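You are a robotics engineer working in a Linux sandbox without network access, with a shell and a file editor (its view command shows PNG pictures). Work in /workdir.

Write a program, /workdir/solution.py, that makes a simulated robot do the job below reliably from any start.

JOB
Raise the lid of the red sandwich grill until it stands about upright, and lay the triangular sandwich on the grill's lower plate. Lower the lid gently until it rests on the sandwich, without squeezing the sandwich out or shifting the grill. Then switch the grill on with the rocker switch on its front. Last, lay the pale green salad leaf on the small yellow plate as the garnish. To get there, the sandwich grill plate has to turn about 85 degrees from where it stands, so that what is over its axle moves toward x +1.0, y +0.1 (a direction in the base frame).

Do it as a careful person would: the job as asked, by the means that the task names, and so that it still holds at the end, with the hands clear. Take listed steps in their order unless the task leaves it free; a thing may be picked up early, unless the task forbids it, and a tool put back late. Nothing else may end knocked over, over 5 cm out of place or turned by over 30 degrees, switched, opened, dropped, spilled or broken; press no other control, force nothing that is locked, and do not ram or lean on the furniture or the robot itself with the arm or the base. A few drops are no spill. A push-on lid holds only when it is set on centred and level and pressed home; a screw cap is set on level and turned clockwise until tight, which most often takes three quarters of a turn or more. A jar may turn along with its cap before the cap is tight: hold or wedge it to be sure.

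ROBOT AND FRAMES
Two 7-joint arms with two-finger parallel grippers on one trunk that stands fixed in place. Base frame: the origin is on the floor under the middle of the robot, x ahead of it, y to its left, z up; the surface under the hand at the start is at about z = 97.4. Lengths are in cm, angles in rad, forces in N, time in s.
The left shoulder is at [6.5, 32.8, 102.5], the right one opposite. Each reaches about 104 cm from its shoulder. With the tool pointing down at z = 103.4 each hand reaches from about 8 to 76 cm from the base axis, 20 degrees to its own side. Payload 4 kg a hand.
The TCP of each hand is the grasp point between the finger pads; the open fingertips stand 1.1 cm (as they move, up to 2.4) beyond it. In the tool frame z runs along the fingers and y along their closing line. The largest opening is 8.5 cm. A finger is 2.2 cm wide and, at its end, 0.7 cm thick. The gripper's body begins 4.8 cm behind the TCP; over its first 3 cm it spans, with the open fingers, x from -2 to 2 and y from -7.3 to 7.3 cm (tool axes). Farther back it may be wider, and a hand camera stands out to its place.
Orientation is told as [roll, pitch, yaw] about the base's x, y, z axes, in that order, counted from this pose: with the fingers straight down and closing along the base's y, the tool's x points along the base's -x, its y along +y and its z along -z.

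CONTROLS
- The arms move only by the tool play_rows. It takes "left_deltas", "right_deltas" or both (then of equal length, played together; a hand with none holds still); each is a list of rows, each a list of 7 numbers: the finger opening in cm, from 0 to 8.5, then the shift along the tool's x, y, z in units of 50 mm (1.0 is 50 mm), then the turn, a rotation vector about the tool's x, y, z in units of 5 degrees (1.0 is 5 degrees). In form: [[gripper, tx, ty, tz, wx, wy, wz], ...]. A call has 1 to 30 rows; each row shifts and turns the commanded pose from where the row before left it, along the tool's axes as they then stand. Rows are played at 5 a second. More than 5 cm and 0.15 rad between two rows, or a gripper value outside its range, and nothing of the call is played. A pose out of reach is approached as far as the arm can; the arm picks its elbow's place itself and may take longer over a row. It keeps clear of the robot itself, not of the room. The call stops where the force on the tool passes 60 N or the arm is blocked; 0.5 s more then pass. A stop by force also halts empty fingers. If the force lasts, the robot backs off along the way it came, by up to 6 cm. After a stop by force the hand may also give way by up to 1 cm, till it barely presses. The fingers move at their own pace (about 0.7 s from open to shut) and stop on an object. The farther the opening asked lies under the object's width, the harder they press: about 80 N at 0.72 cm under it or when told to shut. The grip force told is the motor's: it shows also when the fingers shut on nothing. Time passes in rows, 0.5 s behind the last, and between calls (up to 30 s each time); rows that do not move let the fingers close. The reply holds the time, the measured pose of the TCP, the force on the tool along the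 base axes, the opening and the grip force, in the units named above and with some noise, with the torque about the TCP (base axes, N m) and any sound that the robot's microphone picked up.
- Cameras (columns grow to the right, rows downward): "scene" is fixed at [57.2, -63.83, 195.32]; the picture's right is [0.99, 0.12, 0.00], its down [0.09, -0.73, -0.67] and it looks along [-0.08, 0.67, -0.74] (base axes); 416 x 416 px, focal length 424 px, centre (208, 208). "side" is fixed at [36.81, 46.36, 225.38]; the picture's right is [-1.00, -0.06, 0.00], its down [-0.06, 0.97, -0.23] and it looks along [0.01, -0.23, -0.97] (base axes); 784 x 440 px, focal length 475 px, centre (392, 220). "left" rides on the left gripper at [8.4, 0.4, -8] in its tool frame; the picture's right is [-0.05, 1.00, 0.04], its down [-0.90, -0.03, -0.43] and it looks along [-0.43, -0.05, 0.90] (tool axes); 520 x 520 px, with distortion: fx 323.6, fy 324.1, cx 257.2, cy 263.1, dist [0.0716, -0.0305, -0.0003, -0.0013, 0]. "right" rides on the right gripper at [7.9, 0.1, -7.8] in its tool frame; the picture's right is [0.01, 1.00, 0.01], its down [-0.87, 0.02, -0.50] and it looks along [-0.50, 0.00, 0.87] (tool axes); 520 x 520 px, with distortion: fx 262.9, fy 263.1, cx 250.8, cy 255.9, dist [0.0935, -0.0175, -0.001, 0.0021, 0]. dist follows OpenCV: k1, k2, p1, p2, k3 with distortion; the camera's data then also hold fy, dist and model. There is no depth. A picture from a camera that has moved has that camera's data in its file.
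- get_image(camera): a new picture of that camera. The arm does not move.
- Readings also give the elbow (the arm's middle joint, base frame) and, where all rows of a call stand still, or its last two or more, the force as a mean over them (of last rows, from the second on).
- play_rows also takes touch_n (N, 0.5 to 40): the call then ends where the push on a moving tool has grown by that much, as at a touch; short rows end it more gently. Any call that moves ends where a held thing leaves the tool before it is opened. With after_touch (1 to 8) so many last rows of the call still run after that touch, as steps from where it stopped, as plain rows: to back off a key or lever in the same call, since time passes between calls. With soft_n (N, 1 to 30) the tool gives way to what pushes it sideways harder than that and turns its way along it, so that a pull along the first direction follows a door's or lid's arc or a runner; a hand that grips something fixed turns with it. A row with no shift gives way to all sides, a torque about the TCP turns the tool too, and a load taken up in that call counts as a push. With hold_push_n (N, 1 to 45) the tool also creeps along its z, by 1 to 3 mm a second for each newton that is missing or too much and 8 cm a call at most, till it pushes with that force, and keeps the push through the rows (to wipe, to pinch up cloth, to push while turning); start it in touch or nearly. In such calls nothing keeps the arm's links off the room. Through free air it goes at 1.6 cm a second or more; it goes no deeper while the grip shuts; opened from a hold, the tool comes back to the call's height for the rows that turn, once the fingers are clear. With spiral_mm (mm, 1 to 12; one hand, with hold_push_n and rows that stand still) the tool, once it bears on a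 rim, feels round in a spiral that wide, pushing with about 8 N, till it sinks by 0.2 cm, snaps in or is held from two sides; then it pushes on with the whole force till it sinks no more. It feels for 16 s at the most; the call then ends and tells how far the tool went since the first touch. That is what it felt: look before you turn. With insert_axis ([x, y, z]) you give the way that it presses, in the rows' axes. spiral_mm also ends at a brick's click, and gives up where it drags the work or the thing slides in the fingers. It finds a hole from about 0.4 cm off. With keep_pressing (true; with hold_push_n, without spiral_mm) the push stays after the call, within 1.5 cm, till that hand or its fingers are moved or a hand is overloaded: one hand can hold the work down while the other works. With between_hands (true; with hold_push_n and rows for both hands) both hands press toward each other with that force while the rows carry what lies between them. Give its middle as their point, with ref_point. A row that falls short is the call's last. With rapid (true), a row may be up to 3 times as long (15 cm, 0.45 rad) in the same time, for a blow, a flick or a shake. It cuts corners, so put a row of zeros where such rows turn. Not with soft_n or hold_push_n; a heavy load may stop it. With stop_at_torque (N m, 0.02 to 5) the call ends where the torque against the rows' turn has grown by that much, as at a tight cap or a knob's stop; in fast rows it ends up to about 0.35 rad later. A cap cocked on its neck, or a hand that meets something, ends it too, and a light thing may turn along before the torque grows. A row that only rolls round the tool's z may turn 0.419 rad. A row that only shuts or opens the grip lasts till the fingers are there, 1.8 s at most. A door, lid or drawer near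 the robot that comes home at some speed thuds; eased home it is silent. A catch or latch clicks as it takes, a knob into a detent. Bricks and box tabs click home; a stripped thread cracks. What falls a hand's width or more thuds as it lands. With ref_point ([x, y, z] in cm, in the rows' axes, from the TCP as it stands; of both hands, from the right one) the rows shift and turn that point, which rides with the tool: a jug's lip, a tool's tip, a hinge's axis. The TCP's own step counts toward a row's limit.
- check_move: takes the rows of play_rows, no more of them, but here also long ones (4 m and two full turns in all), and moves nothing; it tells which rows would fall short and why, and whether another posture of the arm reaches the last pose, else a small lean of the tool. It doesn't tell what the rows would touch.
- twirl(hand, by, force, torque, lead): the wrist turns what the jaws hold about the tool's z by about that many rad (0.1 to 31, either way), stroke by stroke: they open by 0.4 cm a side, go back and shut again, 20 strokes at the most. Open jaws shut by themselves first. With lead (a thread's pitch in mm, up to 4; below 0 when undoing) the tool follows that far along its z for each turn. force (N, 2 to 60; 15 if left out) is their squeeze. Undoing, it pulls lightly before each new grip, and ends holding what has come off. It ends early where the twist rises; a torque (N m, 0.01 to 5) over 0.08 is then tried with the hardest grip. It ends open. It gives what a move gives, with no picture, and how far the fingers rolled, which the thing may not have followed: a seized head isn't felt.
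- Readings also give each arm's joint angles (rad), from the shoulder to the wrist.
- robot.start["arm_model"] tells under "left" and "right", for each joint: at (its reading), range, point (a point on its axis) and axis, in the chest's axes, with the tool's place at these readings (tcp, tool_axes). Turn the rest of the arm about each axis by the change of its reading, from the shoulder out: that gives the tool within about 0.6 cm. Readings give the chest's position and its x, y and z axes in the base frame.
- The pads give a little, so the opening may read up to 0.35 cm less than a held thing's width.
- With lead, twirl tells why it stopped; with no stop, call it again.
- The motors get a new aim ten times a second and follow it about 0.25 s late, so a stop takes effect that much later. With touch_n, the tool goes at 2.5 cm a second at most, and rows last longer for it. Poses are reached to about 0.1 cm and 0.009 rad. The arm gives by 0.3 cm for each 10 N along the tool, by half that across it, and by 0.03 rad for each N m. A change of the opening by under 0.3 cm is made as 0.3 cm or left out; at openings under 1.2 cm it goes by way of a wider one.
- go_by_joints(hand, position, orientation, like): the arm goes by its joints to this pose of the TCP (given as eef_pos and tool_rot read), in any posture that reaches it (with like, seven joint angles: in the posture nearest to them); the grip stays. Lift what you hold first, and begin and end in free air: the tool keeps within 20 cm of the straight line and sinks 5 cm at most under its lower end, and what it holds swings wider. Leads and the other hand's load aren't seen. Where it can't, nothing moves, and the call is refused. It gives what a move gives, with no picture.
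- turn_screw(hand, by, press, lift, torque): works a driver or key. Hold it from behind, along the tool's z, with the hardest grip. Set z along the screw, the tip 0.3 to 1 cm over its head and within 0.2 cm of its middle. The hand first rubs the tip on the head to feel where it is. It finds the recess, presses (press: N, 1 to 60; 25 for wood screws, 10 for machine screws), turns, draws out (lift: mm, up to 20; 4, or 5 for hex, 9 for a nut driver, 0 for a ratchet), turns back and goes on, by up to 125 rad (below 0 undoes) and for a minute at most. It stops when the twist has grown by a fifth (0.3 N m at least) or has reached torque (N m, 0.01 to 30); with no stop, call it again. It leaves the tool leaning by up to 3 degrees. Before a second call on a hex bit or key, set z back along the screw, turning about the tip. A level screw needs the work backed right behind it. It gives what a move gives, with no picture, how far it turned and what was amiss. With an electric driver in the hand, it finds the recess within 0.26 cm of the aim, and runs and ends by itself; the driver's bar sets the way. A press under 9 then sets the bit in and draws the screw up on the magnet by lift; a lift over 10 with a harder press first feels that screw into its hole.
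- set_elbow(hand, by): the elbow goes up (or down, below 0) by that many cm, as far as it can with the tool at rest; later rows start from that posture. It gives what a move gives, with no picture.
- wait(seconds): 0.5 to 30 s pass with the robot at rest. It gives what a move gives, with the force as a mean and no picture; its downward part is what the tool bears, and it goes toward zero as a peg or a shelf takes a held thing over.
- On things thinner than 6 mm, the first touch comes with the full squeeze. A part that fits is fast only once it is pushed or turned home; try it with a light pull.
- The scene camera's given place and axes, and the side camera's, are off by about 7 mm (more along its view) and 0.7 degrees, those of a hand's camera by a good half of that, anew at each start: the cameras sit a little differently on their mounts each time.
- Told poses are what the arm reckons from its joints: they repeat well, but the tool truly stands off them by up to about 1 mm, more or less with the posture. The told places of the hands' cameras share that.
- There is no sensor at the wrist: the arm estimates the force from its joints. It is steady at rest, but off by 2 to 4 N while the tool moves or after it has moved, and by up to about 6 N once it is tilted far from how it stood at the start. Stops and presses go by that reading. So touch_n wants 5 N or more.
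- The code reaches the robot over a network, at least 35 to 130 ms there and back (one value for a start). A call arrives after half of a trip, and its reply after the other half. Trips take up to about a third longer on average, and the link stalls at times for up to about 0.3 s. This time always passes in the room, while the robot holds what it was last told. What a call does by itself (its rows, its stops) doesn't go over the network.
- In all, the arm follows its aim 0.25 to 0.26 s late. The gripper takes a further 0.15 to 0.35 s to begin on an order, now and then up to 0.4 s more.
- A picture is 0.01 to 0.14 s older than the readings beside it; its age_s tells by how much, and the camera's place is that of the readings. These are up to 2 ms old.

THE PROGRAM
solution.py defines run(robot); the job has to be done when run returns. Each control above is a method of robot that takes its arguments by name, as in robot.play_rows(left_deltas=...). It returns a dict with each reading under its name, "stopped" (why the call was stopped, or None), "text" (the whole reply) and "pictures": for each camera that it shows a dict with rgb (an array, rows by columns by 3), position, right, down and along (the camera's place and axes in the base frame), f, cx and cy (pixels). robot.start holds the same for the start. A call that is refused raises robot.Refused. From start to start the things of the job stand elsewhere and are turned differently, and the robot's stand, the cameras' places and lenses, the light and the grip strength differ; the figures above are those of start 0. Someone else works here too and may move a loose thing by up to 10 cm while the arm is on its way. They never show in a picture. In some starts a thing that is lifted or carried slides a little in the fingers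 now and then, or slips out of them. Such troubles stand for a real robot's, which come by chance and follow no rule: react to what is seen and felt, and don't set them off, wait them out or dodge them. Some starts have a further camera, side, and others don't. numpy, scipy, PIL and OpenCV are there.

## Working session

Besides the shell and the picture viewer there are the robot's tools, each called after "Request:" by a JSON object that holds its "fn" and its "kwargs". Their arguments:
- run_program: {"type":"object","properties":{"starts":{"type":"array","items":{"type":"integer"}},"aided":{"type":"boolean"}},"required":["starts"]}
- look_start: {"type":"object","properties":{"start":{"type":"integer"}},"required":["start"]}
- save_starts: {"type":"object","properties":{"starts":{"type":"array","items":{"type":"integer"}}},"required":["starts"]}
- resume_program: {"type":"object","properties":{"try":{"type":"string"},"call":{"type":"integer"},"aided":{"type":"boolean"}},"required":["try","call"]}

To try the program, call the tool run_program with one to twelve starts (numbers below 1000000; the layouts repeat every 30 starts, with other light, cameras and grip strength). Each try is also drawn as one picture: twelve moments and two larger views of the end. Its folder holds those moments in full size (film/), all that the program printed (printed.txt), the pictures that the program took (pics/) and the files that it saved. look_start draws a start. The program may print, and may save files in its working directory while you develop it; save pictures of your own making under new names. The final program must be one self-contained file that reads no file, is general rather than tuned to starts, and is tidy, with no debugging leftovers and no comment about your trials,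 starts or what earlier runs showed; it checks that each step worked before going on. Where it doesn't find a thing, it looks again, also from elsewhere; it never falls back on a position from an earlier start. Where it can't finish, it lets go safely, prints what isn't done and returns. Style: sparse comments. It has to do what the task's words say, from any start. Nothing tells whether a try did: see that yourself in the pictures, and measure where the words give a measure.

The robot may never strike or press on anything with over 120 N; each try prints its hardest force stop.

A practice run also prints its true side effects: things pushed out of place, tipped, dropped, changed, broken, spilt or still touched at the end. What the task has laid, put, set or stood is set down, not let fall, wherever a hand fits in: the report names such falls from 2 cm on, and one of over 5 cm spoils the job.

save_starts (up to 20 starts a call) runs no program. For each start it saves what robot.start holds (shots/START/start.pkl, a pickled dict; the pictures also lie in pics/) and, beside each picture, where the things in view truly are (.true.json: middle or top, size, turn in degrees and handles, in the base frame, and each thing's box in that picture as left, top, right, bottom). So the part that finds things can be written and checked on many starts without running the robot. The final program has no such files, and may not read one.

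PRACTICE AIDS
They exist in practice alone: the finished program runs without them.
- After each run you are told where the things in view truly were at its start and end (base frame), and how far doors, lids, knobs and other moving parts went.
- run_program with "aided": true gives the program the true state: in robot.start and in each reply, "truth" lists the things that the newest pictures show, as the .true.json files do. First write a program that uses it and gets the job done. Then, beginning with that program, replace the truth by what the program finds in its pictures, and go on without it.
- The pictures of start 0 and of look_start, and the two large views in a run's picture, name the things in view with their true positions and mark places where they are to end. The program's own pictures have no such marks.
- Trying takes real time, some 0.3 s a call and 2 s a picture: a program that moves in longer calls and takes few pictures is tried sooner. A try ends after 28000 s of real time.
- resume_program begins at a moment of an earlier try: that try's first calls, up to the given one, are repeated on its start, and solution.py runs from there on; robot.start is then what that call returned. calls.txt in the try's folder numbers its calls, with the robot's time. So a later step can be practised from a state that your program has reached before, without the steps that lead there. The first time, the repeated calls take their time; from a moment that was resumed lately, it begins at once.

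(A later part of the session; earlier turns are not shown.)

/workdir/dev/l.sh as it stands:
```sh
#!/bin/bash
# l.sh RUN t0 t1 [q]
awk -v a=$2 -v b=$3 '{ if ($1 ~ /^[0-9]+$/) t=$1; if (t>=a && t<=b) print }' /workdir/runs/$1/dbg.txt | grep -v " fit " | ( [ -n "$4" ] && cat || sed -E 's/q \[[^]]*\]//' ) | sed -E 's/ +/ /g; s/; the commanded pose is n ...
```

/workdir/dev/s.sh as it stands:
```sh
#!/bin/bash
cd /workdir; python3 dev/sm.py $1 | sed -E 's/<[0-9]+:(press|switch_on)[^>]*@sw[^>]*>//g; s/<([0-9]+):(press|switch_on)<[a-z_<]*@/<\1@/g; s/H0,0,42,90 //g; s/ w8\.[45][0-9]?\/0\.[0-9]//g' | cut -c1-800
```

Request:
{"fn": "run_program", "kwargs": {"starts": [76,75,74,77,55,84], "aided": true}}

```text
start 76: the program ran to its end; ended at 229 s after 138 calls; force stops 0; side effects: none; picture: runs/037_start76/film.png
truly, at the start (base frame, cm): sandwich grill plate middle [62.0, 9.1, 106.8], turned to -0.0 degrees (shut 0.0, open 100.0); sandwich middle [38.3, 38.2, 99.3], turned 176.0 degrees; sandwich grill switch middle [50.5, -3.2, 99.9], turned to -7.0 degrees (shut -7.0, open 7.0); endive leaf middle [36.7, -0.5, 97.6], turned -34.0 degrees; used plate middle [35.6, -20.3, 98.0], turned 2.0 degrees; toaster oven temperature dial middle [49.7, 42.4, 117.4], turned to 0.0 degrees (shut 0.0, open 270.0); toaster oven timer dial middle [49.7, 42.4, 106.9], turned to 0.0 degrees (shut 0.0, open 270.0); rice cooker heat dial middle [52.4, -31.8, 102.5], turned to 210.0 degrees (shut 210.0, open 0.0); rice cup middle [35.1, -49.5, 101.5], turned -74.0 degrees; rice cooker lid middle [66.2, -31.1, 119.8], turned -87.0 degrees; rice cooker middle [66.2, -31.1, 107.0], turned -87.0 degrees; popping corn cup middle [48.1, -60.8, 101.5], turned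 -68.0 degrees; bread roll middle [34.5, 62.9, 99.4]; can cupboard drawer middle [45.6, 25.9, 81.6], slid to 0.0 (shut 0.0, open 43.3); toaster oven door middle [50.0, 65.8, 112.2], turned to -0.0 degrees (shut 0.0, open 88.0); sandwich grill middle [64.5, 9.3, 100.5], turned -87.0 degrees
truly, at the end (base frame, cm): sandwich grill plate middle [62.9, 9.2, 110.1], turned to 12.8 degrees (shut 0.0, open 100.0); sandwich middle [61.6, 10.6, 105.2]; sandwich grill switch middle [50.5, -3.1, 99.9], turned to 7.0 degrees (shut -7.0, open 7.0); endive leaf middle [36.0, -19.6, 98.5], turned -11.0 degrees; used plate middle [35.6, -20.3, 98.0], turned 2.0 degrees; toaster oven temperature dial middle [49.7, 42.4, 117.4], turned to 0.0 degrees (shut 0.0, open 270.0); toaster oven timer dial middle [49.7, 42.4, 106.9], turned to 0.0 degrees (shut 0.0, open 270.0); rice cooker heat dial middle [52.4, -31.8, 102.5], turned to 210.0 degrees (shut 210.0, open 0.0); rice cooker lid middle [66.2, -31.1, 119.8], turned -87.0 degrees; rice cup middle [35.1, -49.5, 101.5], turned -74.0 degrees; rice cooker middle [66.2, -31.1, 107.0], turned -87.0 degrees; popping corn cup middle [48.1, -60.8, 101.5], turned -68.0 degrees; toaster oven door middle [50.0, 65.8, 112.2], turned to -0.0 degrees (shut 0.0, open 88.0); sandwich grill middle [64.5, 9.3, 100.5], turned -87.0 degrees; bread roll middle [34.5, 62.8, 99.8], turned -110.0 degrees; can cupboard drawer middle [45.6, 25.9, 81.6], slid to 0.0 (shut 0.0, open 43.3)
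truly, parts that move: sandwich grill plate turns from 0 (shut) to 100 (open) degrees: -0 at the start, -0 to 100 on the way, 12.8 at the end; sandwich grill switch turns from -7 (shut) to 7 (open) degrees: -7 at the start, -7 to 7 on the way, 7 at the end; toaster oven temperature dial turns from 0 (shut) to 270 (open) degrees: 0 at the start, 0 to 0 on the way, 0 at the end; toaster oven timer dial turns from 0 (shut) to 270 (open) degrees: 0 at the start, 0 to 0 on the way, 0 at the end; rice cooker heat dial turns from 210 (shut) to 0 (open) degrees: 210 at the start, 210 to 210 on the way, 210 at the end; can cupboard drawer slides from 0 (shut) to 433 (open) mm: 0 at the start, 0 to 0 on the way, 0 at the end; toaster oven door turns from 0 (shut) to 88 (open) degrees: -0 at the start, -0 to -0 on the way, -0 at the end

start 75: the program ran to its end; ended at 257 s after 144 calls; force stops 0; side effects: none; picture: runs/037_start75/film.png
truly, at the start (base frame, cm): sandwich grill plate middle [62.7, 12.7, 97.0], turned to -0.0 degrees (shut 0.0, open 100.0); sandwich middle [34.1, 38.8, 90.3], turned -106.0 degrees; endive leaf middle [32.1, 0.7, 88.8], turned 1.0 degrees; used plate middle [45.2, -17.0, 89.1], turned -151.0 degrees; toaster oven temperature dial middle [49.6, 41.8, 106.5], turned to 0.0 degrees (shut 0.0, open 270.0); toaster oven timer dial middle [49.6, 41.8, 97.1], turned to 0.0 degrees (shut 0.0, open 270.0); rice cup middle [51.8, -40.2, 92.2], turned -94.0 degrees; rice cooker heat dial middle [56.6, -24.6, 93.1], turned to 210.0 degrees (shut 210.0, open 0.0); toaster oven door middle [48.4, 62.9, 101.9], turned to -0.0 degrees (shut 0.0, open 88.0); rice cooker lid middle [69.0, -23.1, 108.7], turned -83.0 degrees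; bread roll middle [38.7, 59.0, 90.4]; popping corn cup middle [61.6, -45.9, 92.2], turned -132.0 degrees; rice cooker middle [69.0, -23.1, 97.2], turned -83.0 degrees; sandwich grill middle [64.9, 13.0, 91.4], turned -83.0 degrees; can cupboard drawer middle [47.0, 26.7, 74.3], slid to 0.0 (shut 0.0, open 39.0); popcorn bowl middle [60.4, -63.4, 92.0], turned -112.0 degrees
truly, at the end (base frame, cm): sandwich grill plate middle [63.5, 12.8, 99.8], turned to 11.9 degrees (shut 0.0, open 100.0); sandwich middle [62.8, 11.5, 95.5]; sandwich grill switch middle [53.2, 1.0, 90.8], turned to 7.0 degrees (shut -7.0, open 7.0); endive leaf middle [45.1, -16.6, 89.5], turned 11.0 degrees; used plate middle [45.2, -17.0, 89.1], turned -151.0 degrees; toaster oven temperature dial middle [49.6, 41.8, 106.5], turned to 0.0 degrees (shut 0.0, open 270.0); toaster oven timer dial middle [49.6, 41.8, 97.1], turned to 0.0 degrees (shut 0.0, open 270.0); rice cooker heat dial middle [56.6, -24.6, 93.1], turned to 210.0 degrees (shut 210.0, open 0.0); rice cup middle [51.8, -40.2, 92.2], turned -94.0 degrees; rice cooker lid middle [69.0, -23.1, 108.7], turned -83.0 degrees; toaster oven door middle [48.4, 62.9, 101.9], turned to -0.0 degrees (shut 0.0, open 88.0); rice cooker middle [69.0, -23.1, 97.2], turned -83.0 degrees; popping corn cup middle [61.6, -45.9, 92.2], turned -132.0 degrees; bread roll middle [38.8, 58.9, 90.7], turned -70.0 degrees; sandwich grill middle [64.9, 13.0, 91.4], turned -83.0 degrees
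truly, parts that move: sandwich grill plate turns from 0 (shut) to 100 (open) degrees: -0 at the start, -0 to 100 on the way, 11.9 at the end; toaster oven temperature dial turns from 0 (shut) to 270 (open) degrees: 0 at the start, 0 to 0 on the way, 0 at the end; toaster oven timer dial turns from 0 (shut) to 270 (open) degrees: 0 at the start, 0 to 0 on the way, 0 at the end; rice cooker heat dial turns from 210 (shut) to 0 (open) degrees: 210 at the start, 210 to 210 on the way, 210 at the end; toaster oven door turns from 0 (shut) to 88 (open) degrees: -0 at the start, -0 to -0 on the way, -0 at the end; can cupboard drawer slides from 0 (shut) to 390 (open) mm: 0 at the start, 0 to 0 on the way, 0 at the end; sandwich grill switch turns from -7 (shut) to 7 (open) degrees: -7 at the start, -7 to 7 on the way, 7 at the end

start 74: the program ran to its end; ended at 265 s after 164 calls; force stops 0; side effects: none; picture: runs/037_start74/film.png
truly, at the start (base frame, cm): sandwich grill plate middle [62.3, 7.4, 105.0], turned to -0.0 degrees (shut 0.0, open 100.0); sandwich middle [44.4, 33.7, 97.7], turned -109.0 degrees; sandwich grill switch middle [50.4, -3.9, 98.3], turned to -7.0 degrees (shut -7.0, open 7.0); endive leaf middle [33.6, 12.3, 96.0], turned -52.0 degrees; used plate middle [38.3, -23.4, 96.3], turned -179.0 degrees; toaster oven temperature dial middle [52.1, 40.5, 115.3], turned to 0.0 degrees (shut 0.0, open 270.0); toaster oven timer dial middle [52.1, 40.5, 105.1], turned to 0.0 degrees (shut 0.0, open 270.0); rice cooker heat dial middle [50.6, -31.9, 100.8], turned to 210.0 degrees (shut 210.0, open 0.0); rice cup middle [33.1, -44.6, 99.8], turned -80.0 degrees; rice cooker lid middle [64.1, -32.0, 117.7], turned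 -90.0 degrees; rice cooker middle [64.1, -32.0, 105.2], turned -90.0 degrees; popping corn cup middle [45.3, -58.0, 99.8], turned -113.0 degrees; toaster oven door middle [53.7, 63.2, 110.2], turned to -0.0 degrees (shut 0.0, open 88.0); can cupboard drawer middle [47.3, 24.6, 80.4], slid to 0.0 (shut 0.0, open 42.2); bread roll middle [42.7, 65.4, 97.8]; sandwich grill middle [64.7, 7.4, 98.9], turned -90.0 degrees
truly, at the end (base frame, cm): sandwich grill plate middle [63.1, 7.4, 108.1], turned to 12.3 degrees (shut 0.0, open 100.0); sandwich middle [61.1, 8.7, 103.5]; sandwich grill switch middle [50.4, -3.9, 98.2], turned to 7.0 degrees (shut -7.0, open 7.0); endive leaf middle [38.3, -23.3, 96.8], turned -50.0 degrees; used plate middle [38.3, -23.4, 96.3], turned -179.0 degrees; toaster oven temperature dial middle [52.1, 40.5, 115.3], turned to 0.0 degrees (shut 0.0, open 270.0); toaster oven timer dial middle [52.1, 40.5, 105.1], turned to 0.0 degrees (shut 0.0, open 270.0); rice cooker heat dial middle [50.6, -31.9, 100.8], turned to 210.0 degrees (shut 210.0, open 0.0); rice cooker lid middle [64.1, -32.0, 117.7], turned -90.0 degrees; rice cup middle [33.1, -44.6, 99.8], turned -80.0 degrees; rice cooker middle [64.1, -32.0, 105.2], turned -90.0 degrees; popping corn cup middle [45.3, -58.0, 99.8], turned -113.0 degrees; toaster oven door middle [53.7, 63.2, 110.2], turned to -0.0 degrees (shut 0.0, open 88.0); sandwich grill middle [64.7, 7.4, 98.9], turned -90.0 degrees; can cupboard drawer middle [47.3, 24.6, 80.4], slid to 0.0 (shut 0.0, open 42.2); bread roll middle [42.8, 65.4, 98.2], turned -49.0 degrees
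truly, parts that move: sandwich grill plate turns from 0 (shut) to 100 (open) degrees: -0 at the start, -0 to 100 on the way, 12.3 at the end; sandwich grill switch turns from -7 (shut) to 7 (open) degrees: -7 at the start, -7 to 7 on the way, 7 at the end; toaster oven temperature dial turns from 0 (shut) to 270 (open) degrees: 0 at the start, 0 to 0 on the way, 0 at the end; toaster oven timer dial turns from 0 (shut) to 270 (open) degrees: 0 at the start, 0 to 0 on the way, 0 at the end; rice cooker heat dial turns from 210 (shut) to 0 (open) degrees: 210 at the start, 210 to 210 on the way, 210 at the end; toaster oven door turns from 0 (shut) to 88 (open) degrees: -0 at the start, -0 to -0 on the way, -0 at the end; can cupboard drawer slides from 0 (shut) to 422 (open) mm: 0 at the start, 0 to 0 on the way, 0 at the end

start 77: the program ran to its end; ended at 260 s after 144 calls; force stops 0; side effects: none; picture: runs/037_start77/film.png
truly, at the start (base frame, cm): sandwich grill plate middle [62.2, 14.6, 96.2], turned to -0.0 degrees (shut 0.0, open 100.0); sandwich middle [36.5, 45.6, 89.5], turned -20.0 degrees; sandwich grill switch middle [52.2, 3.1, 90.0], turned to -7.0 degrees (shut -7.0, open 7.0); endive leaf middle [44.1, 9.2, 87.9], turned 28.0 degrees; used plate middle [42.4, -15.1, 88.2], turned 84.0 degrees; toaster oven temperature dial middle [49.8, 44.2, 105.8], turned to 0.0 degrees (shut 0.0, open 270.0); toaster oven timer dial middle [49.8, 44.2, 96.3], turned to 0.0 degrees (shut 0.0, open 270.0); rice cup middle [46.9, -39.9, 91.4], turned -61.0 degrees; rice cooker heat dial middle [54.9, -22.8, 92.3], turned to 210.0 degrees (shut 210.0, open 0.0); rice cooker lid middle [67.4, -21.6, 108.0], turned -85.0 degrees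; popping corn cup middle [62.1, -45.0, 91.4], turned -45.0 degrees; toaster oven door middle [49.3, 65.4, 101.1], turned to -0.0 degrees (shut 0.0, open 88.0); bread roll middle [32.7, 61.9, 89.6]; rice cooker middle [67.4, -21.6, 96.4], turned -85.0 degrees; sandwich grill middle [64.4, 14.8, 90.5], turned -85.0 degrees; can cupboard drawer middle [46.8, 29.1, 73.4], slid to 0.0 (shut 0.0, open 39.2)
truly, at the end (base frame, cm): sandwich grill plate middle [62.9, 14.6, 99.0], turned to 12.0 degrees (shut 0.0, open 100.0); sandwich middle [62.0, 13.2, 94.7]; sandwich grill switch middle [52.2, 3.1, 89.9], turned to 7.0 degrees (shut -7.0, open 7.0); endive leaf middle [42.6, -15.4, 88.7], turned 23.0 degrees; used plate middle [42.7, -14.9, 88.2], turned 83.0 degrees; toaster oven temperature dial middle [49.8, 44.2, 105.8], turned to 0.0 degrees (shut 0.0, open 270.0); toaster oven timer dial middle [49.8, 44.2, 96.3], turned to 0.0 degrees (shut 0.0, open 270.0); rice cup middle [46.9, -39.9, 91.4], turned -61.0 degrees; rice cooker lid middle [67.4, -21.6, 108.0], turned -85.0 degrees; rice cooker heat dial middle [54.9, -22.8, 92.3], turned to 210.0 degrees (shut 210.0, open 0.0); rice cooker middle [67.4, -21.6, 96.4], turned -85.0 degrees; popping corn cup middle [62.1, -45.0, 91.4], turned -45.0 degrees; toaster oven door middle [49.3, 65.4, 101.1], turned to -0.0 degrees (shut 0.0, open 88.0); sandwich grill middle [64.4, 14.8, 90.5], turned -85.0 degrees
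truly, parts that move: sandwich grill plate turns from 0 (shut) to 100 (open) degrees: -0 at the start, -0 to 100 on the way, 12 at the end; sandwich grill switch turns from -7 (shut) to 7 (open) degrees: -7 at the start, -7 to 7 on the way, 7 at the end; toaster oven temperature dial turns from 0 (shut) to 270 (open) degrees: 0 at the start, 0 to 0 on the way, 0 at the end; toaster oven timer dial turns from 0 (shut) to 270 (open) degrees: 0 at the start, 0 to 0 on the way, 0 at the end; rice cooker heat dial turns from 210 (shut) to 0 (open) degrees: 210 at the start, 210 to 210 on the way, 210 at the end; toaster oven door turns from 0 (shut) to 88 (open) degrees: -0 at the start, -0 to -0 on the way, -0 at the end; can cupboard drawer slides from 0 (shut) to 392 (open) mm: 0 at the start, 0 to 0 on the way, 0 at the end

start 55: the program ran to its end; ended at 345 s after 221 calls; force stops 0; side effects: none; picture: runs/037_start55/film.png
truly, at the start (base frame, cm): sandwich grill plate middle [71.3, 14.8, 106.8], turned to -0.0 degrees (shut 0.0, open 100.0); sandwich middle [42.1, 44.9, 99.3], turned 157.0 degrees; sandwich grill switch middle [59.9, 2.3, 99.8], turned to -7.0 degrees (shut -7.0, open 7.0); endive leaf middle [38.6, 19.2, 97.6], turned -113.0 degrees; used plate middle [51.5, -22.6, 97.9], turned -175.0 degrees; rice cup middle [51.1, -41.2, 101.4], turned -51.0 degrees; toaster oven temperature dial middle [58.6, 48.1, 117.4], turned to 0.0 degrees (shut 0.0, open 270.0); toaster oven timer dial middle [58.6, 48.1, 106.8], turned to 0.0 degrees (shut 0.0, open 270.0); rice cooker heat dial middle [62.0, -26.4, 102.4], turned to 210.0 degrees (shut 210.0, open 0.0); popping corn cup middle [66.2, -49.0, 101.4], turned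 -94.0 degrees; can cupboard drawer middle [54.7, 31.4, 81.4], slid to 0.0 (shut 0.0, open 43.5); rice cooker lid middle [75.9, -25.6, 119.8], turned -87.0 degrees; rice cooker middle [75.9, -25.6, 107.0], turned -87.0 degrees; sandwich grill middle [73.8, 14.9, 100.4], turned -87.0 degrees; toaster oven door middle [58.8, 71.6, 112.2], turned to -0.0 degrees (shut 0.0, open 88.0)
truly, at the end (base frame, cm): sandwich grill plate middle [72.4, 14.8, 110.0], turned to 12.7 degrees (shut 0.0, open 100.0); sandwich middle [71.6, 15.8, 105.2]; sandwich grill switch middle [60.1, 2.3, 99.8], turned to 7.0 degrees (shut -7.0, open 7.0); endive leaf middle [51.5, -22.7, 98.3], turned -142.0 degrees; used plate middle [51.5, -22.6, 97.9], turned -175.0 degrees; rice cup middle [51.1, -41.2, 101.4], turned -51.0 degrees; toaster oven temperature dial middle [58.6, 48.1, 117.4], turned to 0.0 degrees (shut 0.0, open 270.0); rice cooker heat dial middle [62.0, -26.4, 102.4], turned to 210.0 degrees (shut 210.0, open 0.0); toaster oven timer dial middle [58.6, 48.1, 106.8], turned to 0.0 degrees (shut 0.0, open 270.0); rice cooker lid middle [75.9, -25.6, 119.8], turned -87.0 degrees; popping corn cup middle [66.2, -49.0, 101.4], turned -94.0 degrees; rice cooker middle [75.9, -25.6, 107.0], turned -87.0 degrees; can cupboard drawer middle [54.7, 31.4, 81.4], slid to 0.0 (shut 0.0, open 43.5); sandwich grill middle [73.9, 14.9, 100.4], turned -86.0 degrees
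truly, parts that move: sandwich grill plate turns from 0 (shut) to 100 (open) degrees: -0 at the start, -0 to 100 on the way, 12.7 at the end; sandwich grill switch turns from -7 (shut) to 7 (open) degrees: -7 at the start, -7 to 7 on the way, 7 at the end; toaster oven temperature dial turns from 0 (shut) to 270 (open) degrees: 0 at the start, 0 to 0 on the way, 0 at the end; toaster oven timer dial turns from 0 (shut) to 270 (open) degrees: 0 at the start, 0 to 0 on the way, 0 at the end; rice cooker heat dial turns from 210 (shut) to 0 (open) degrees: 210 at the start, 210 to 210 on the way, 210 at the end; can cupboard drawer slides from 0 (shut) to 435 (open) mm: 0 at the start, 0 to 0 on the way, 0 at the end; toaster oven door turns from 0 (shut) to 88 (open) degrees: -0 at the start, -0 to -0 on the way, -0 at the end

start 84: the program ran to its end; ended at 368 s after 217 calls; force stops 0; side effects: none; picture: runs/037_start84/film.png
truly, at the start (base frame, cm): sandwich grill plate middle [63.0, 3.9, 104.5], turned to -0.0 degrees (shut 0.0, open 100.0); sandwich middle [42.8, 29.2, 97.2], turned 86.0 degrees; sandwich grill switch middle [50.1, -6.0, 97.8], turned to -7.0 degrees (shut -7.0, open 7.0); endive leaf middle [44.2, -1.9, 95.6], turned -164.0 degrees; used plate middle [34.9, -26.9, 95.9], turned -85.0 degrees; rice cooker heat dial middle [47.3, -33.6, 100.3], turned to 210.0 degrees (shut 210.0, open 0.0); rice cup middle [37.8, -44.5, 99.3], turned -110.0 degrees; toaster oven temperature dial middle [56.5, 37.7, 114.7], turned to 0.0 degrees (shut 0.0, open 270.0); toaster oven timer dial middle [56.5, 37.7, 104.5], turned to 0.0 degrees (shut 0.0, open 270.0); rice cooker lid middle [60.6, -35.1, 117.0], turned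 -97.0 degrees; rice cooker middle [60.6, -35.1, 104.7], turned -97.0 degrees; popping corn cup middle [40.4, -59.2, 99.3], turned -133.0 degrees; toaster oven door middle [60.6, 60.0, 109.7], turned to -0.0 degrees (shut 0.0, open 88.0); can cupboard drawer middle [50.0, 22.5, 80.0], slid to 0.0 (shut 0.0, open 42.0); bread roll middle [49.0, 68.0, 97.3]; sandwich grill middle [65.4, 3.7, 98.4], turned -97.0 degrees
truly, at the end (base frame, cm): sandwich grill plate middle [63.9, 3.8, 107.6], turned to 12.7 degrees (shut 0.0, open 100.0); sandwich middle [63.7, 4.9, 102.9]; sandwich grill switch middle [50.1, -5.9, 97.7], turned to 7.0 degrees (shut -7.0, open 7.0); endive leaf middle [34.8, -26.7, 96.4], turned -149.0 degrees; used plate middle [34.9, -26.9, 95.9], turned -85.0 degrees; toaster oven temperature dial middle [56.5, 37.7, 114.7], turned to 0.0 degrees (shut 0.0, open 270.0); rice cooker heat dial middle [47.3, -33.6, 100.3], turned to 210.0 degrees (shut 210.0, open 0.0); rice cooker lid middle [60.6, -35.1, 117.0], turned -97.0 degrees; toaster oven timer dial middle [56.5, 37.7, 104.5], turned to 0.0 degrees (shut 0.0, open 270.0); rice cup middle [37.8, -44.5, 99.3], turned -110.0 degrees; rice cooker middle [60.6, -35.1, 104.7], turned -97.0 degrees; popping corn cup middle [40.4, -59.2, 99.3], turned -133.0 degrees; toaster oven door middle [60.6, 60.0, 109.7], turned to -0.0 degrees (shut 0.0, open 88.0); can cupboard drawer middle [50.0, 22.5, 80.0], slid to 0.0 (shut 0.0, open 42.0); sandwich grill middle [65.4, 3.7, 98.4], turned -97.0 degrees
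truly, parts that move: sandwich grill plate turns from 0 (shut) to 100 (open) degrees: -0 at the start, -0 to 100 on the way, 12.7 at the end; sandwich grill switch turns from -7 (shut) to 7 (open) degrees: -7 at the start, -7 to 7 on the way, 7 at the end; rice cooker heat dial turns from 210 (shut) to 0 (open) degrees: 210 at the start, 210 to 210 on the way, 210 at the end; toaster oven temperature dial turns from 0 (shut) to 270 (open) degrees: 0 at the start, 0 to 0 on the way, 0 at the end; toaster oven timer dial turns from 0 (shut) to 270 (open) degrees: 0 at the start, 0 to 0 on the way, 0 at the end; toaster oven door turns from 0 (shut) to 88 (open) degrees: -0 at the start, -0 to -0 on the way, -0 at the end; can cupboard drawer slides from 0 (shut) to 420 (open) mm: 0 at the start, 0 to 0 on the way, 0 at the end
```

```bash
cd /workdir; cp -r src src_bak4; for r in runs/037_*; do echo $r; grep "let_down" $r/dbg.txt | sed -E 's/.* w([0-9.]+\/[0-9.]+) F (\[[^]]*\]).*(bar[-0-9.,]+).*/\1 \2 \3/; s/ +/ /g' | head -8| tr '\n' '|'; echo; done; dev/s.sh 037
```

```text
runs/037_start55
2.28/16.3 [ 8. -5.1 -5.2] bar0.2,0.3|2.32/16.7 [ 7.3 -5.8 -0.9] bar0.1,0.4|2.32/16.4 [ 6. -5.6 1.2] bar0.1,0.7|2.32/16.7 [ 4.7 -4.7 3.4] bar0.1,0.7|2.28/16.1 [ 1.6 -5. 4.9] bar0.1,0.5|2.6/0.5 [ 4.3 -4.1 -4.2] bar0.2,0.2|2.6/0.4 [ 4.7 -4.3 -4.1] bar0.2,0.2|5.72/0.1 [ 5.1 -1.5 -2.7] bar0.5,-0.4|
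runs/037_start74
2.24/18.1 [ 2.5 -0.6 9.4] bar-0.1,0.6|2.24/18.7 [2.3 0.5 8.3] bar-0.1,0.7|2.24/18.4 [-0.6 -0.1 10.1] bar-0.0,0.9|2.24/18.9 [-2.1 0. 11.2] bar-0.0,1.1|2.24/18.2 [-3.1 0. 10.7] bar-0.0,0.9|2.55/1.0 [-0.5 0. 1.2] bar0.1,0.4|2.53/0.1 [-0.4 0.6 2.2] bar0.1,0.5|5.61/0.0 [-0.2 -0.2 2.4] bar0.4,-0.7|
runs/037_start75
2.08/19.3 [ 0.1 -1.3 6. ] bar-0.0,0.8|2.08/18.5 [-0.7 -2.5 6.1] bar-0.1,0.9|2.08/19.0 [-2.1 -0.3 7.3] bar-0.1,1.1|2.08/18.8 [-5. -2.3 9.4] bar-0.1,1.3|2.08/18.8 [-4.8 -1.4 8.8] bar0.0,1.2|2.41/0.6 [-2.8 -0.8 0.6] bar0.1,1.0|2.41/0.7 [-2.8 -0.6 0. ] bar0.1,0.9|5.56/0.2 [-1.6 0.1 1.8] bar0.6,-0.2|
runs/037_start76
2.29/22.8 [3.8 0.9 0.9] bar-0.0,0.3|2.29/23.5 [5.6 0.7 1.8] bar-0.0,0.5|2.29/23.3 [5. 0.6 6.1] bar-0.0,0.7|2.33/23.6 [1.7 0.9 9.8] bar0.0,1.0|2.33/24.8 [ 1.8 1.2 11.1] bar-0.1,1.3|2.59/2.2 [ 3.5 -3. -3.7] bar0.1,0.5|2.59/0.8 [ 2.5 -2.1 -0.7] bar0.1,0.4|5.62/0.0 [ 1.8 -1.4 1.7] bar0.1,-0.6|
runs/037_start77
2.08/16.9 [ 2.4 -0.4 4.3] bar-0.2,0.6|2.08/16.4 [1.2 0.6 4.5] bar-0.2,0.7|2.08/17.2 [0.6 0.6 5.6] bar-0.2,0.9|2.08/17.1 [-0.4 0.9 7.5] bar-0.1,0.9|2.08/16.8 [-3.4 2.9 8. ] bar-0.1,0.6|2.41/0.6 [-0.9 0.2 -1.2] bar0.1,0.4|2.37/1.1 [-1.4 0. -0.8] bar0.0,0.4|5.4/0.1 [-0.4 0.2 0.5] bar0.8,-0.9|
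runs/037_start84
2.2/18.7 [ 8.3 1.5 -1.3] bar-0.1,0.4|2.23/18.2 [ 6.3 -1.1 3.2] bar-0.0,0.6|2.23/19.2 [4.4 0.5 4.4] bar-0.1,0.8|2.23/18.8 [2.1 0.9 7.3] bar-0.1,1.0|2.23/18.9 [-0.6 2.6 11.3] bar-0.0,1.3|2.52/0.9 [ 2.5 1.9 -0.1] bar0.1,1.1|2.59/2.7 [ 3.9 1.5 -7.8] bar0.2,0.3|5.63/0.1 [1. 1.9 1.3] bar0.4,-0.2|
037_start55 no-sa g[0.02 0.01 0.18] yaw-0.1 k0.4 m0.99 top97 bar0.8[0.4,0.9] sa:t20h-23w157 w6.92/3.3 top66 bar0.3[-0.4,0.7] L28 pr:t45h63w175 <183@gr[74.0,15.0,100.4](-86.0,0)> PF12 L32 pr:t45h59w175 BRACE   PT16 L235 J le:t20h-24w156 
   !296 r travel<carry<serve<garnish SHORT stopped in row 13 (right hand): the held thing left the tool @lf[46.5,-1.2,97.6](-126.
    NOTHELD le:t20h-36w144 
    F ['21@234:press<swit', '21@231:press<swit', '20@232:press<swit'] qmax [2.4 0.8 3.1 2.  1.8 1.6 2. ] q6min 0.3
037_start74 g[ 0.06  0.09 -0.14] yaw0.2 k0.0 m0.99 top97 bar0.4[0.2,0.9] J sa:t20h71w71 sa:t20h71w251 w6.56/3.7 top66 bar0.6[-0.7,1.1] L48 pr:t45h60w172 PT4 L203 le:t10h38w218 
   !213 r grip<pinch_leaf<pick<garni SHORT stopped in row 1 (right hand): the held thing left the tool
    NOTHELD le:t10h41w221 
   !245 r grip<pinch_leaf<pick<garni SHORT stopped in row 1 (right hand): the held thing left the tool @lf[33.3,-1.5,96.4](-51.0,
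    
    F ['11@133:swing<let_', '11@135:swing<let_', '10@132:swing<let_'] qmax [2.1 0.7 2.4 2.1 1.9 1.6 2. ] q6min 0.0
037_start75 no-sa g[-1.36 -0.51 -8.05] yaw-0.2 k-8.5 m0.99 top97 bar0.6[0.6,1.1] J sa:t20h-106w254 w6.01/3.1 top66 bar0.8[-0.2,1.3] no-le L32 pr:t45h62w178 PT13 L249 J no-le le:t10h99w279 
    F ['15@193:press<swit', '12@194:press<swit', '11@192:press<swit'] qmax [2.4 0.7 2.6 2.1 2.3 1.6 2. ] q6min 0.6
037_start76 no-sa g[-0.01 -0.03  0.1 ] yaw0.2 k0.4 m0.98 top97 bar0.7[0.7,1.4] J sa:t20h-4w176 w6.85/3.4 top66 bar0.3[-0.6,1.3] L36 pr:t50h68w175 PT9 L226 le:t20h56w236 
   !206 r grip<pinch_leaf<pick<garni SHORT stopped in row 1 (right hand): the held thing left the tool @lf[37.0,-0.2,97.7](-29.0,
    
    F ['21@216:set_down<s', '19@209:grip<pinch', '13@210:pinch_leaf'] qmax [2.2 0.7 2.4 2.2 1.8 1.6 2. ] q6min 0.1
037_start77 no-sa g[ 0.21 -0.01 -0.22] yaw0.0 k-0.7 m0.91 H0,0,35,90 top97 bar0.2[-0.6,0.6] sa:t20h-20w160 w5.95/4.1 H0,0,35,90 top66 bar0.6[-0.9,0.9] L35 pr:t50h75w178 PT7 L242 J le:t30h-63w297 DRAW le:t30h-63w297 <248:grip<open_hand<set@pl[42.6,-15.1,88.2](83.0,0)> <249:open_hand<set_down@pl[42.8,-14.9,88.2](82.0,0)> <250:grip<garnish<_run_@lf[42.6,-15.4,88.7](23.0,3)> 
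    F ['9@124:swing<let_', '8@122:swing<let_', '7@176:press<swit'] qmax [1.7 1.  2.4 2.3 2.4 1.8 2.3] q6min 0.1
037_start84 no-sa g[-0.18 -0.12  0.27] yaw-0.3 k0.4 m0.98 top97 bar1.1[1.1,2.0] J sa:t20h-94w86 w6.71/2.6 top66 bar0.4[-0.2,1.3] L51 pr:t45h58w166 DRAW pr:t45h58w166 <202:feel_counter<switc@lf[44.2,-1.5,96.2](-150.0,23)> <203@lf[44.0,-1.4,95.6](-153.0,0)> PF20 L49 pr:t45h58w167 DRAW pr:t45h58w167 BRACE   <290@lid12.4> <290@gr[65.4,3.7,98.6](-97.0,1)> <292@lid11.9>   <294@gr[65.5,3.7,98.4](-97.0,0)> PT22 L219 le:t30h-63w297 
   !333 r grip<pinch_leaf<pick<garni SHORT stopped in row 1 (right hand): the held thing left the tool @lf[41.6,-0.7,95.9](-149.0
    J 
    F ['25@290:press<swit', '24@287:press<swit', '23@291:press<swit'] qmax [2.2 0.8 2.5 2.2 1.4 1.8 2.6] q6min -0.2
```

```bash
cd /workdir; dev/l.sh 037_start74 205 262; echo; dev/l.sh 037_start76 200 222
```

```text
 206 r pick [ 33.22 11.92 101.21] e [ 0.07 -0.07 -0.01] w6.36/0.1 F [ 0.5 0.1 -1.5] 
 207 r pick [33.59 12.24 98.17] e [ 0.02 -0.07 -0.05] w6.36/0.1 F [-1.1 -1.4 -1.6] 
 208 r grip<pinch_leaf<pick<garni [33.59 12.24 98.18] e [ 0.02 -0.07 -0.04] w4.88/0.0 F [-1.2 -1.4 -1.8] 
 209 r pinch_leaf<pick [33.59 12.33 97.7 ] e [0.02 0.02 0.23] w4.88/0.4 F [-0.5 -0.6 1.5] 
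 210 r pinch_leaf<pick [33.62 12.31 97.79] e [ 0.05 -0. -0.08] w4.88/0.0 F [-0.4 0.8 -1.7] 
 211 r grip<pinch_leaf<pick<garni [33.59 12.34 98.1 ] e [0.02 0.03 0.23] w4.11/4.2 F [-0.2 0.1 1.3] 
 212 r pinch_leaf<pick [33.6 12.35 98.21] e [0.03 0.04 0.09] w4.05/2.1 F [ 0.3 0.6 -0.3] @lf[33.6,12.3,96.2](-53.0,0)
 213 r grip<pinch_leaf<pick<garni SHORT [33.59 12.34 98.1 ] e [0. 0. 0.] w3.61/1.6 F [-0.1 0.6 -0.5] LEFT
 214 r grip<pinch_leaf<pick<garni [33.59 12.35 98.1 ] e [0. 0.01 0. ] w3.61/0.9 F [-0.1 0.4 -0.9] 
 215 r grip<pinch_leaf<pick<garni [33.59 12.34 98.14] e [0. 0. 0.04] w3.32/1.4 F [ 0.2 -0.2 -0.4] @lf[33.6,12.3,96.4](-54.0,0)
 216 r lift<pick [ 33.14 11.99 101.24] e [-0.01 0. 0.02] w3.32/1.1 F [-1.6 -0.5 -1.7] @lf[33.2,11.9,99.4](-54.0,1)
 VIEW 21 pick
* holds True
 221 r travel<carry<serve [ 38.36 -23.36 102.15] e [ 0.1 -0.06 0.05] w3.28/0.1 F [ 0.1 0.1 -0.7] @lf[33.2,-1.3,96.0](-49.0,0)
 VIEW 22 carry<serve
 222 r holds<carry<serve [ 38.36 -23.35 102.2 ] e [ 0.1 -0.05 0.1 ] w3.28/0.0 F [ 0.1 0. -0.7] 
 222 r holds<carry<serve [ 38.36 -23.35 102.2 ] e [ 0.1 -0.05 0.1 ] w3.28/0.0 F [ 0.1 0.1 -0.7] 
 223 r holds<carry<serve [ 38.36 -23.35 102.2 ] e [ 0.1 -0.05 0.1 ] w3.28/0.0 F [ 0.1 0.1 -0.7] 
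 224 r holds<carry<serve [ 38.36 -23.35 102.2 ] e [ 0.1 -0.05 0.1 ] w3.28/0.0 F [ 0.1 0. -0.7] 
 225 r holds<carry<serve [ 38.36 -23.35 102.2 ] e [ 0.1 -0.05 0.1 ] w3.28/0.1 F [ 0.1 0. -0.7] 
* holds False
 226 r grip<open_hand<carry<serve [ 38.36 -23.35 102.2 ] e [ 0.1 -0.05 0.1 ] w5.37/0.1 F [ 0.1 0.1 -0.8] 
 227 r open_hand<carry<serve<garn [ 38.1 -23.51 104.35] e [0.13 0.01 0.12] w5.37/0.0 F [-0.4 -0.9 -1.8] 
 228 r grip [ 38.11 -23.51 104.31] e [0.14 0.01 0.08] w5.37/0.1 F [-0.4 -0.9 -1.7] 
 230 r travel<look<find [ 32.25 -24.77 117.13] e [ 0.04 -0.06 0.06] w5.37/0.2 F [ 0.5 -1.6 -3.2] 
 VIEW 23 look<find
* detect plate [ 38.27 -23.32 95.42 -1.41 0.91]
 231 r travel<look<find [ 32.31 -24.8 121.07] e [ 0.01 -0.05 0.02] w5.37/0.0 F [-0.4 -1.2 -4.5] 
 VIEW 24 look<find
* detect leaf [ 33.24 -1.21 95.42 311.07 0.94]
 233 r grip<pick [ 32.32 -24.81 121.02] e [ 0.02 -0.06 -0.03] w6.36/0.1 F [-0.5 -1.2 -4.6] 
* plan_grip leaf (array([33.24, -1.21, 98.22]), 'tilt10 head41 tw221', np.float64(3.9))
 236 r travel<pick [ 32.88 -1.5 101.4 ] e [0.04 0.06 0.18] w6.36/0.0 F [ 0. 0.2 -1.3] 
 VIEW 25 pick
* detect leaf [ 33.26 -1.26 95.42 311.09 0.91]
 238 r pick [ 32.81 -1.58 101.17] e [-0.05 0.03 -0.05] w6.36/0.1 F [-0.2 -0.2 -1.2] 
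 239 r pick [33.24 -1.18 98.11] e [-0.02 0.08 -0.11] w6.36/0.1 F [-0.4 0.3 -1.6] 
 240 r grip<pinch_leaf<pick<garni [33.28 -1.21 98.1 ] e [ 0.02 0.05 -0.12] w4.88/0.1 F [-0.5 -0.2 -1. ] 
 242 r pinch_leaf<pick [33.25 -1.23 97.68] e [-0.01 0.03 0.21] w4.93/1.0 F [ 0.3 -1. 5.2] 
 242 r pinch_leaf<pick [33.26 -1.23 97.74] e [ 0. 0.03 -0.11] w4.88/0.0 F [ 0.3 0.4 -1.9] 
 244 r grip<pinch_leaf<pick<garni [33.26 -1.14 97.91] e [0. 0.12 0.06] w4.16/4.5 F [-0.9 -1.6 2.4] 
 244 r pinch_leaf<pick [33.27 -1.13 98.02] e [ 0.01 0.13 -0.08] w4.07/2.2 F [-0.7 -1.5 0.7] @lf[33.3,-1.2,96.2](-49.0,0)
 245 r grip<pinch_leaf<pick<garni SHORT [33.25 -1.22 98. ] e [0. 0. 0.] w3.61/1.4 F [ 0.1 0.8 -1.3] LEFT @lf[33.3,-1.5,96.4](-51.0,0)
 246 r grip<pinch_leaf<pick<garni [33.26 -1.23 98.02] e [ 0.01 -0.01 0.02] w3.61/1.4 F [ 0.1 0.4 -1.7] 
 247 r grip<pinch_leaf<pick<garni [33.3 -1.22 98.07] e [0.05 0. 0.07] w3.37/2.4 F [-0.3 0.3 -0.5] 
 248 r pinch_leaf<pick [33.27 -1.23 98.23] e [ 0.02 -0.01 -0.02] w3.32/0.7 F [-0.2 -0.2 -2.2] 
 250 r lift<pick [ 32.8 -1.64 101.25] e [-0.06 -0.03 0.03] w3.32/0.8 F [ 0.6 -0.2 -2.9] @lf[32.8,-1.8,99.5](-51.0,3)
 VIEW 26 pick
* holds True
 253 r travel<carry<serve [ 38.23 -23.35 102.04] e [-0.04 -0.03 -0.06] w3.32/0.9 F [-1.3 0. -0.9] @lf[38.2,-23.6,100.3](-51.0,3)
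 VIEW 27 carry<serve
* holds True
* detect plate [ 38.16 -23.45 95.42 0.87 0.91]
 255 r set_down<serve [ 38.16 -23.34 98.83] e [-0.11 -0.02 -0.07] w3.32/0.8 F [ 0.3 0.1 -2.4] @lf[38.2,-23.5,97.1](-51.0,3)
 256 r grip<open_hand<set_down<se [ 38.16 -23.35 98.84] e [-0.11 -0.03 -0.06] w5.39/0.0 F [ 0.2 0.1 -2.3] @lf[38.3,-23.3,96.8](-50.0,2)
 257 r open_hand<set_down<serve<g [ 37.95 -23.56 100.93] e [-0.04 0. -0.09] w5.39/0.0 F [ 0. -0.7 -2.7] 
 258 r grip [ 37.94 -23.54 100.98] e [-0.05 0.02 -0.04] w5.39/0.0 F [-0.7 -1.3 -2.4] 
 260 r travel<look<find [ 32.05 -24.9 117.05] e [-0.05 -0.05 -0.02] w5.39/0.1 F [-0.5 -1.5 -4.4] 
 VIEW 28 look<find
* detect plate [ 38.35 -23.26 95.42 2.14 0.91]
 261 r travel<look<find [ 32.19 -24.66 117.68] e [ 0.08 0.09 -0.01] w5.39/0.1 F [-0.5 -0.6 -3.4] 
 VIEW 29 look<find
* detect leaf [ 38.52 -23.03 96.11 309.78 0.91]
* garnish None

 200 r pick [37.03 -0.39 99.88] e [ 0.11 -0.06 0.05] w6.62/0.0 F [ 0.8 -0.7 2.3] 
 201 r grip<pinch_leaf<pick<garni [37.04 -0.4 99.88] e [ 0.12 -0.07 0.05] w5.14/0.0 F [ 0.9 -0.8 2.2] 
 202 r pinch_leaf<pick [37.04 -0.36 99.29] e [ 0.12 -0.03 0.21] w5.14/0.2 F [ 0. -1.9 5.2] 
 203 r pinch_leaf<pick [37.05 -0.37 99.49] e [ 0.13 -0.04 0.03] w5.14/0.2 F [ 0.5 -0.2 0.1] 
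 204 r grip<pinch_leaf<pick<garni [36.85 -0.15 99.98] e [-0.07 0.18 0.52] w4.14/8.4 F [-4.1 0.9 9.1] @lf[36.8,-0.1,97.8](-29.0,0)
 205 r pinch_leaf<pick [ 36.63 -0.11 100.08] e [-0.29 0.22 0.37] w4.07/5.5 F [-6.3 2.4 6.1] @lf[36.5,0.0,97.9](-28.0,0)
 206 r grip<pinch_leaf<pick<garni SHORT [37.09 -0.43 99.71] e [0. 0. 0.] w4.85/0.0 F [0.1 0.1 1.4] LEFT @lf[37.0,-0.2,97.7](-29.0,4)
 207 r grip<pinch_leaf<pick<garni [ 36.95 -0.19 100.31] e [-0.14 0.24 0.6 ] w3.92/5.8 F [-3.4 0.3 9.9] @lf[36.8,0.0,98.0](-29.0,0)
 208 r pinch_leaf<pick [ 36.82 -0.16 100.31] e [-0.27 0.27 0.35] w3.89/4.3 F [-3.7 1.4 8. ] @lf[36.6,0.2,98.0](-27.0,0)
 209 r grip<pinch_leaf<pick<garni [ 36.74 -0.03 100.79] e [-0.35 0.4 0.83] w3.48/10.6 F [-6.7 -1.6 17.5] @lf[36.4,0.6,98.1](-22.0,0)
 210 r pinch_leaf<pick [ 36.81 -0.07 100.88] e [-0.28 0.36 0.67] w3.4/7.0 F [-3.5 0.5 12.2] 
 211 r lift<pick [ 36.24 -1.27 102.86] e [-0.07 -0.04 0.03] w3.33/1.4 F [ 1. 0.4 -0.8] @lf[36.3,-0.6,99.9](-18.0,14)
 VIEW 20 pick
* holds True
 214 r travel<carry<serve [ 35.67 -20.15 103.78] e [0.03 0.02 0.02] w3.33/0.7 F [ 0.7 -0.6 0.3] @lf[35.7,-19.3,100.8](-3.0,15)
 VIEW 21 carry<serve
* holds True
* detect plate [ 35.59 -20.25 96.97 -0.37 0.97]
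 216 r set_down<serve [ 35.76 -20.08 101.36] e [0.12 0.09 0.8 ] w3.48/10.6 F [ 0.1 1.2 21.2] @lf[35.4,-19.2,98.7](-4.0,0)
 218 r grip<open_hand<set_down<se [ 35.78 -20.05 101.38] e [0.14 0.12 0.82] w5.62/0.2 F [ 1.4 -0.4 1. ] @lf[36.0,-19.6,98.5](-11.0,3)
 220 r open_hand<set_down<serve<g [ 35.39 -20.87 102.68] e [ 0.02 0.04 -0.01] w5.62/0.0 F [ 1.4 -0.5 -0.6] 
 220 r grip [ 35.39 -20.86 102.68] e [ 0.02 0.05 -0.01] w5.62/0.1 F [ 1.3 -0.5 -0.8] 
```

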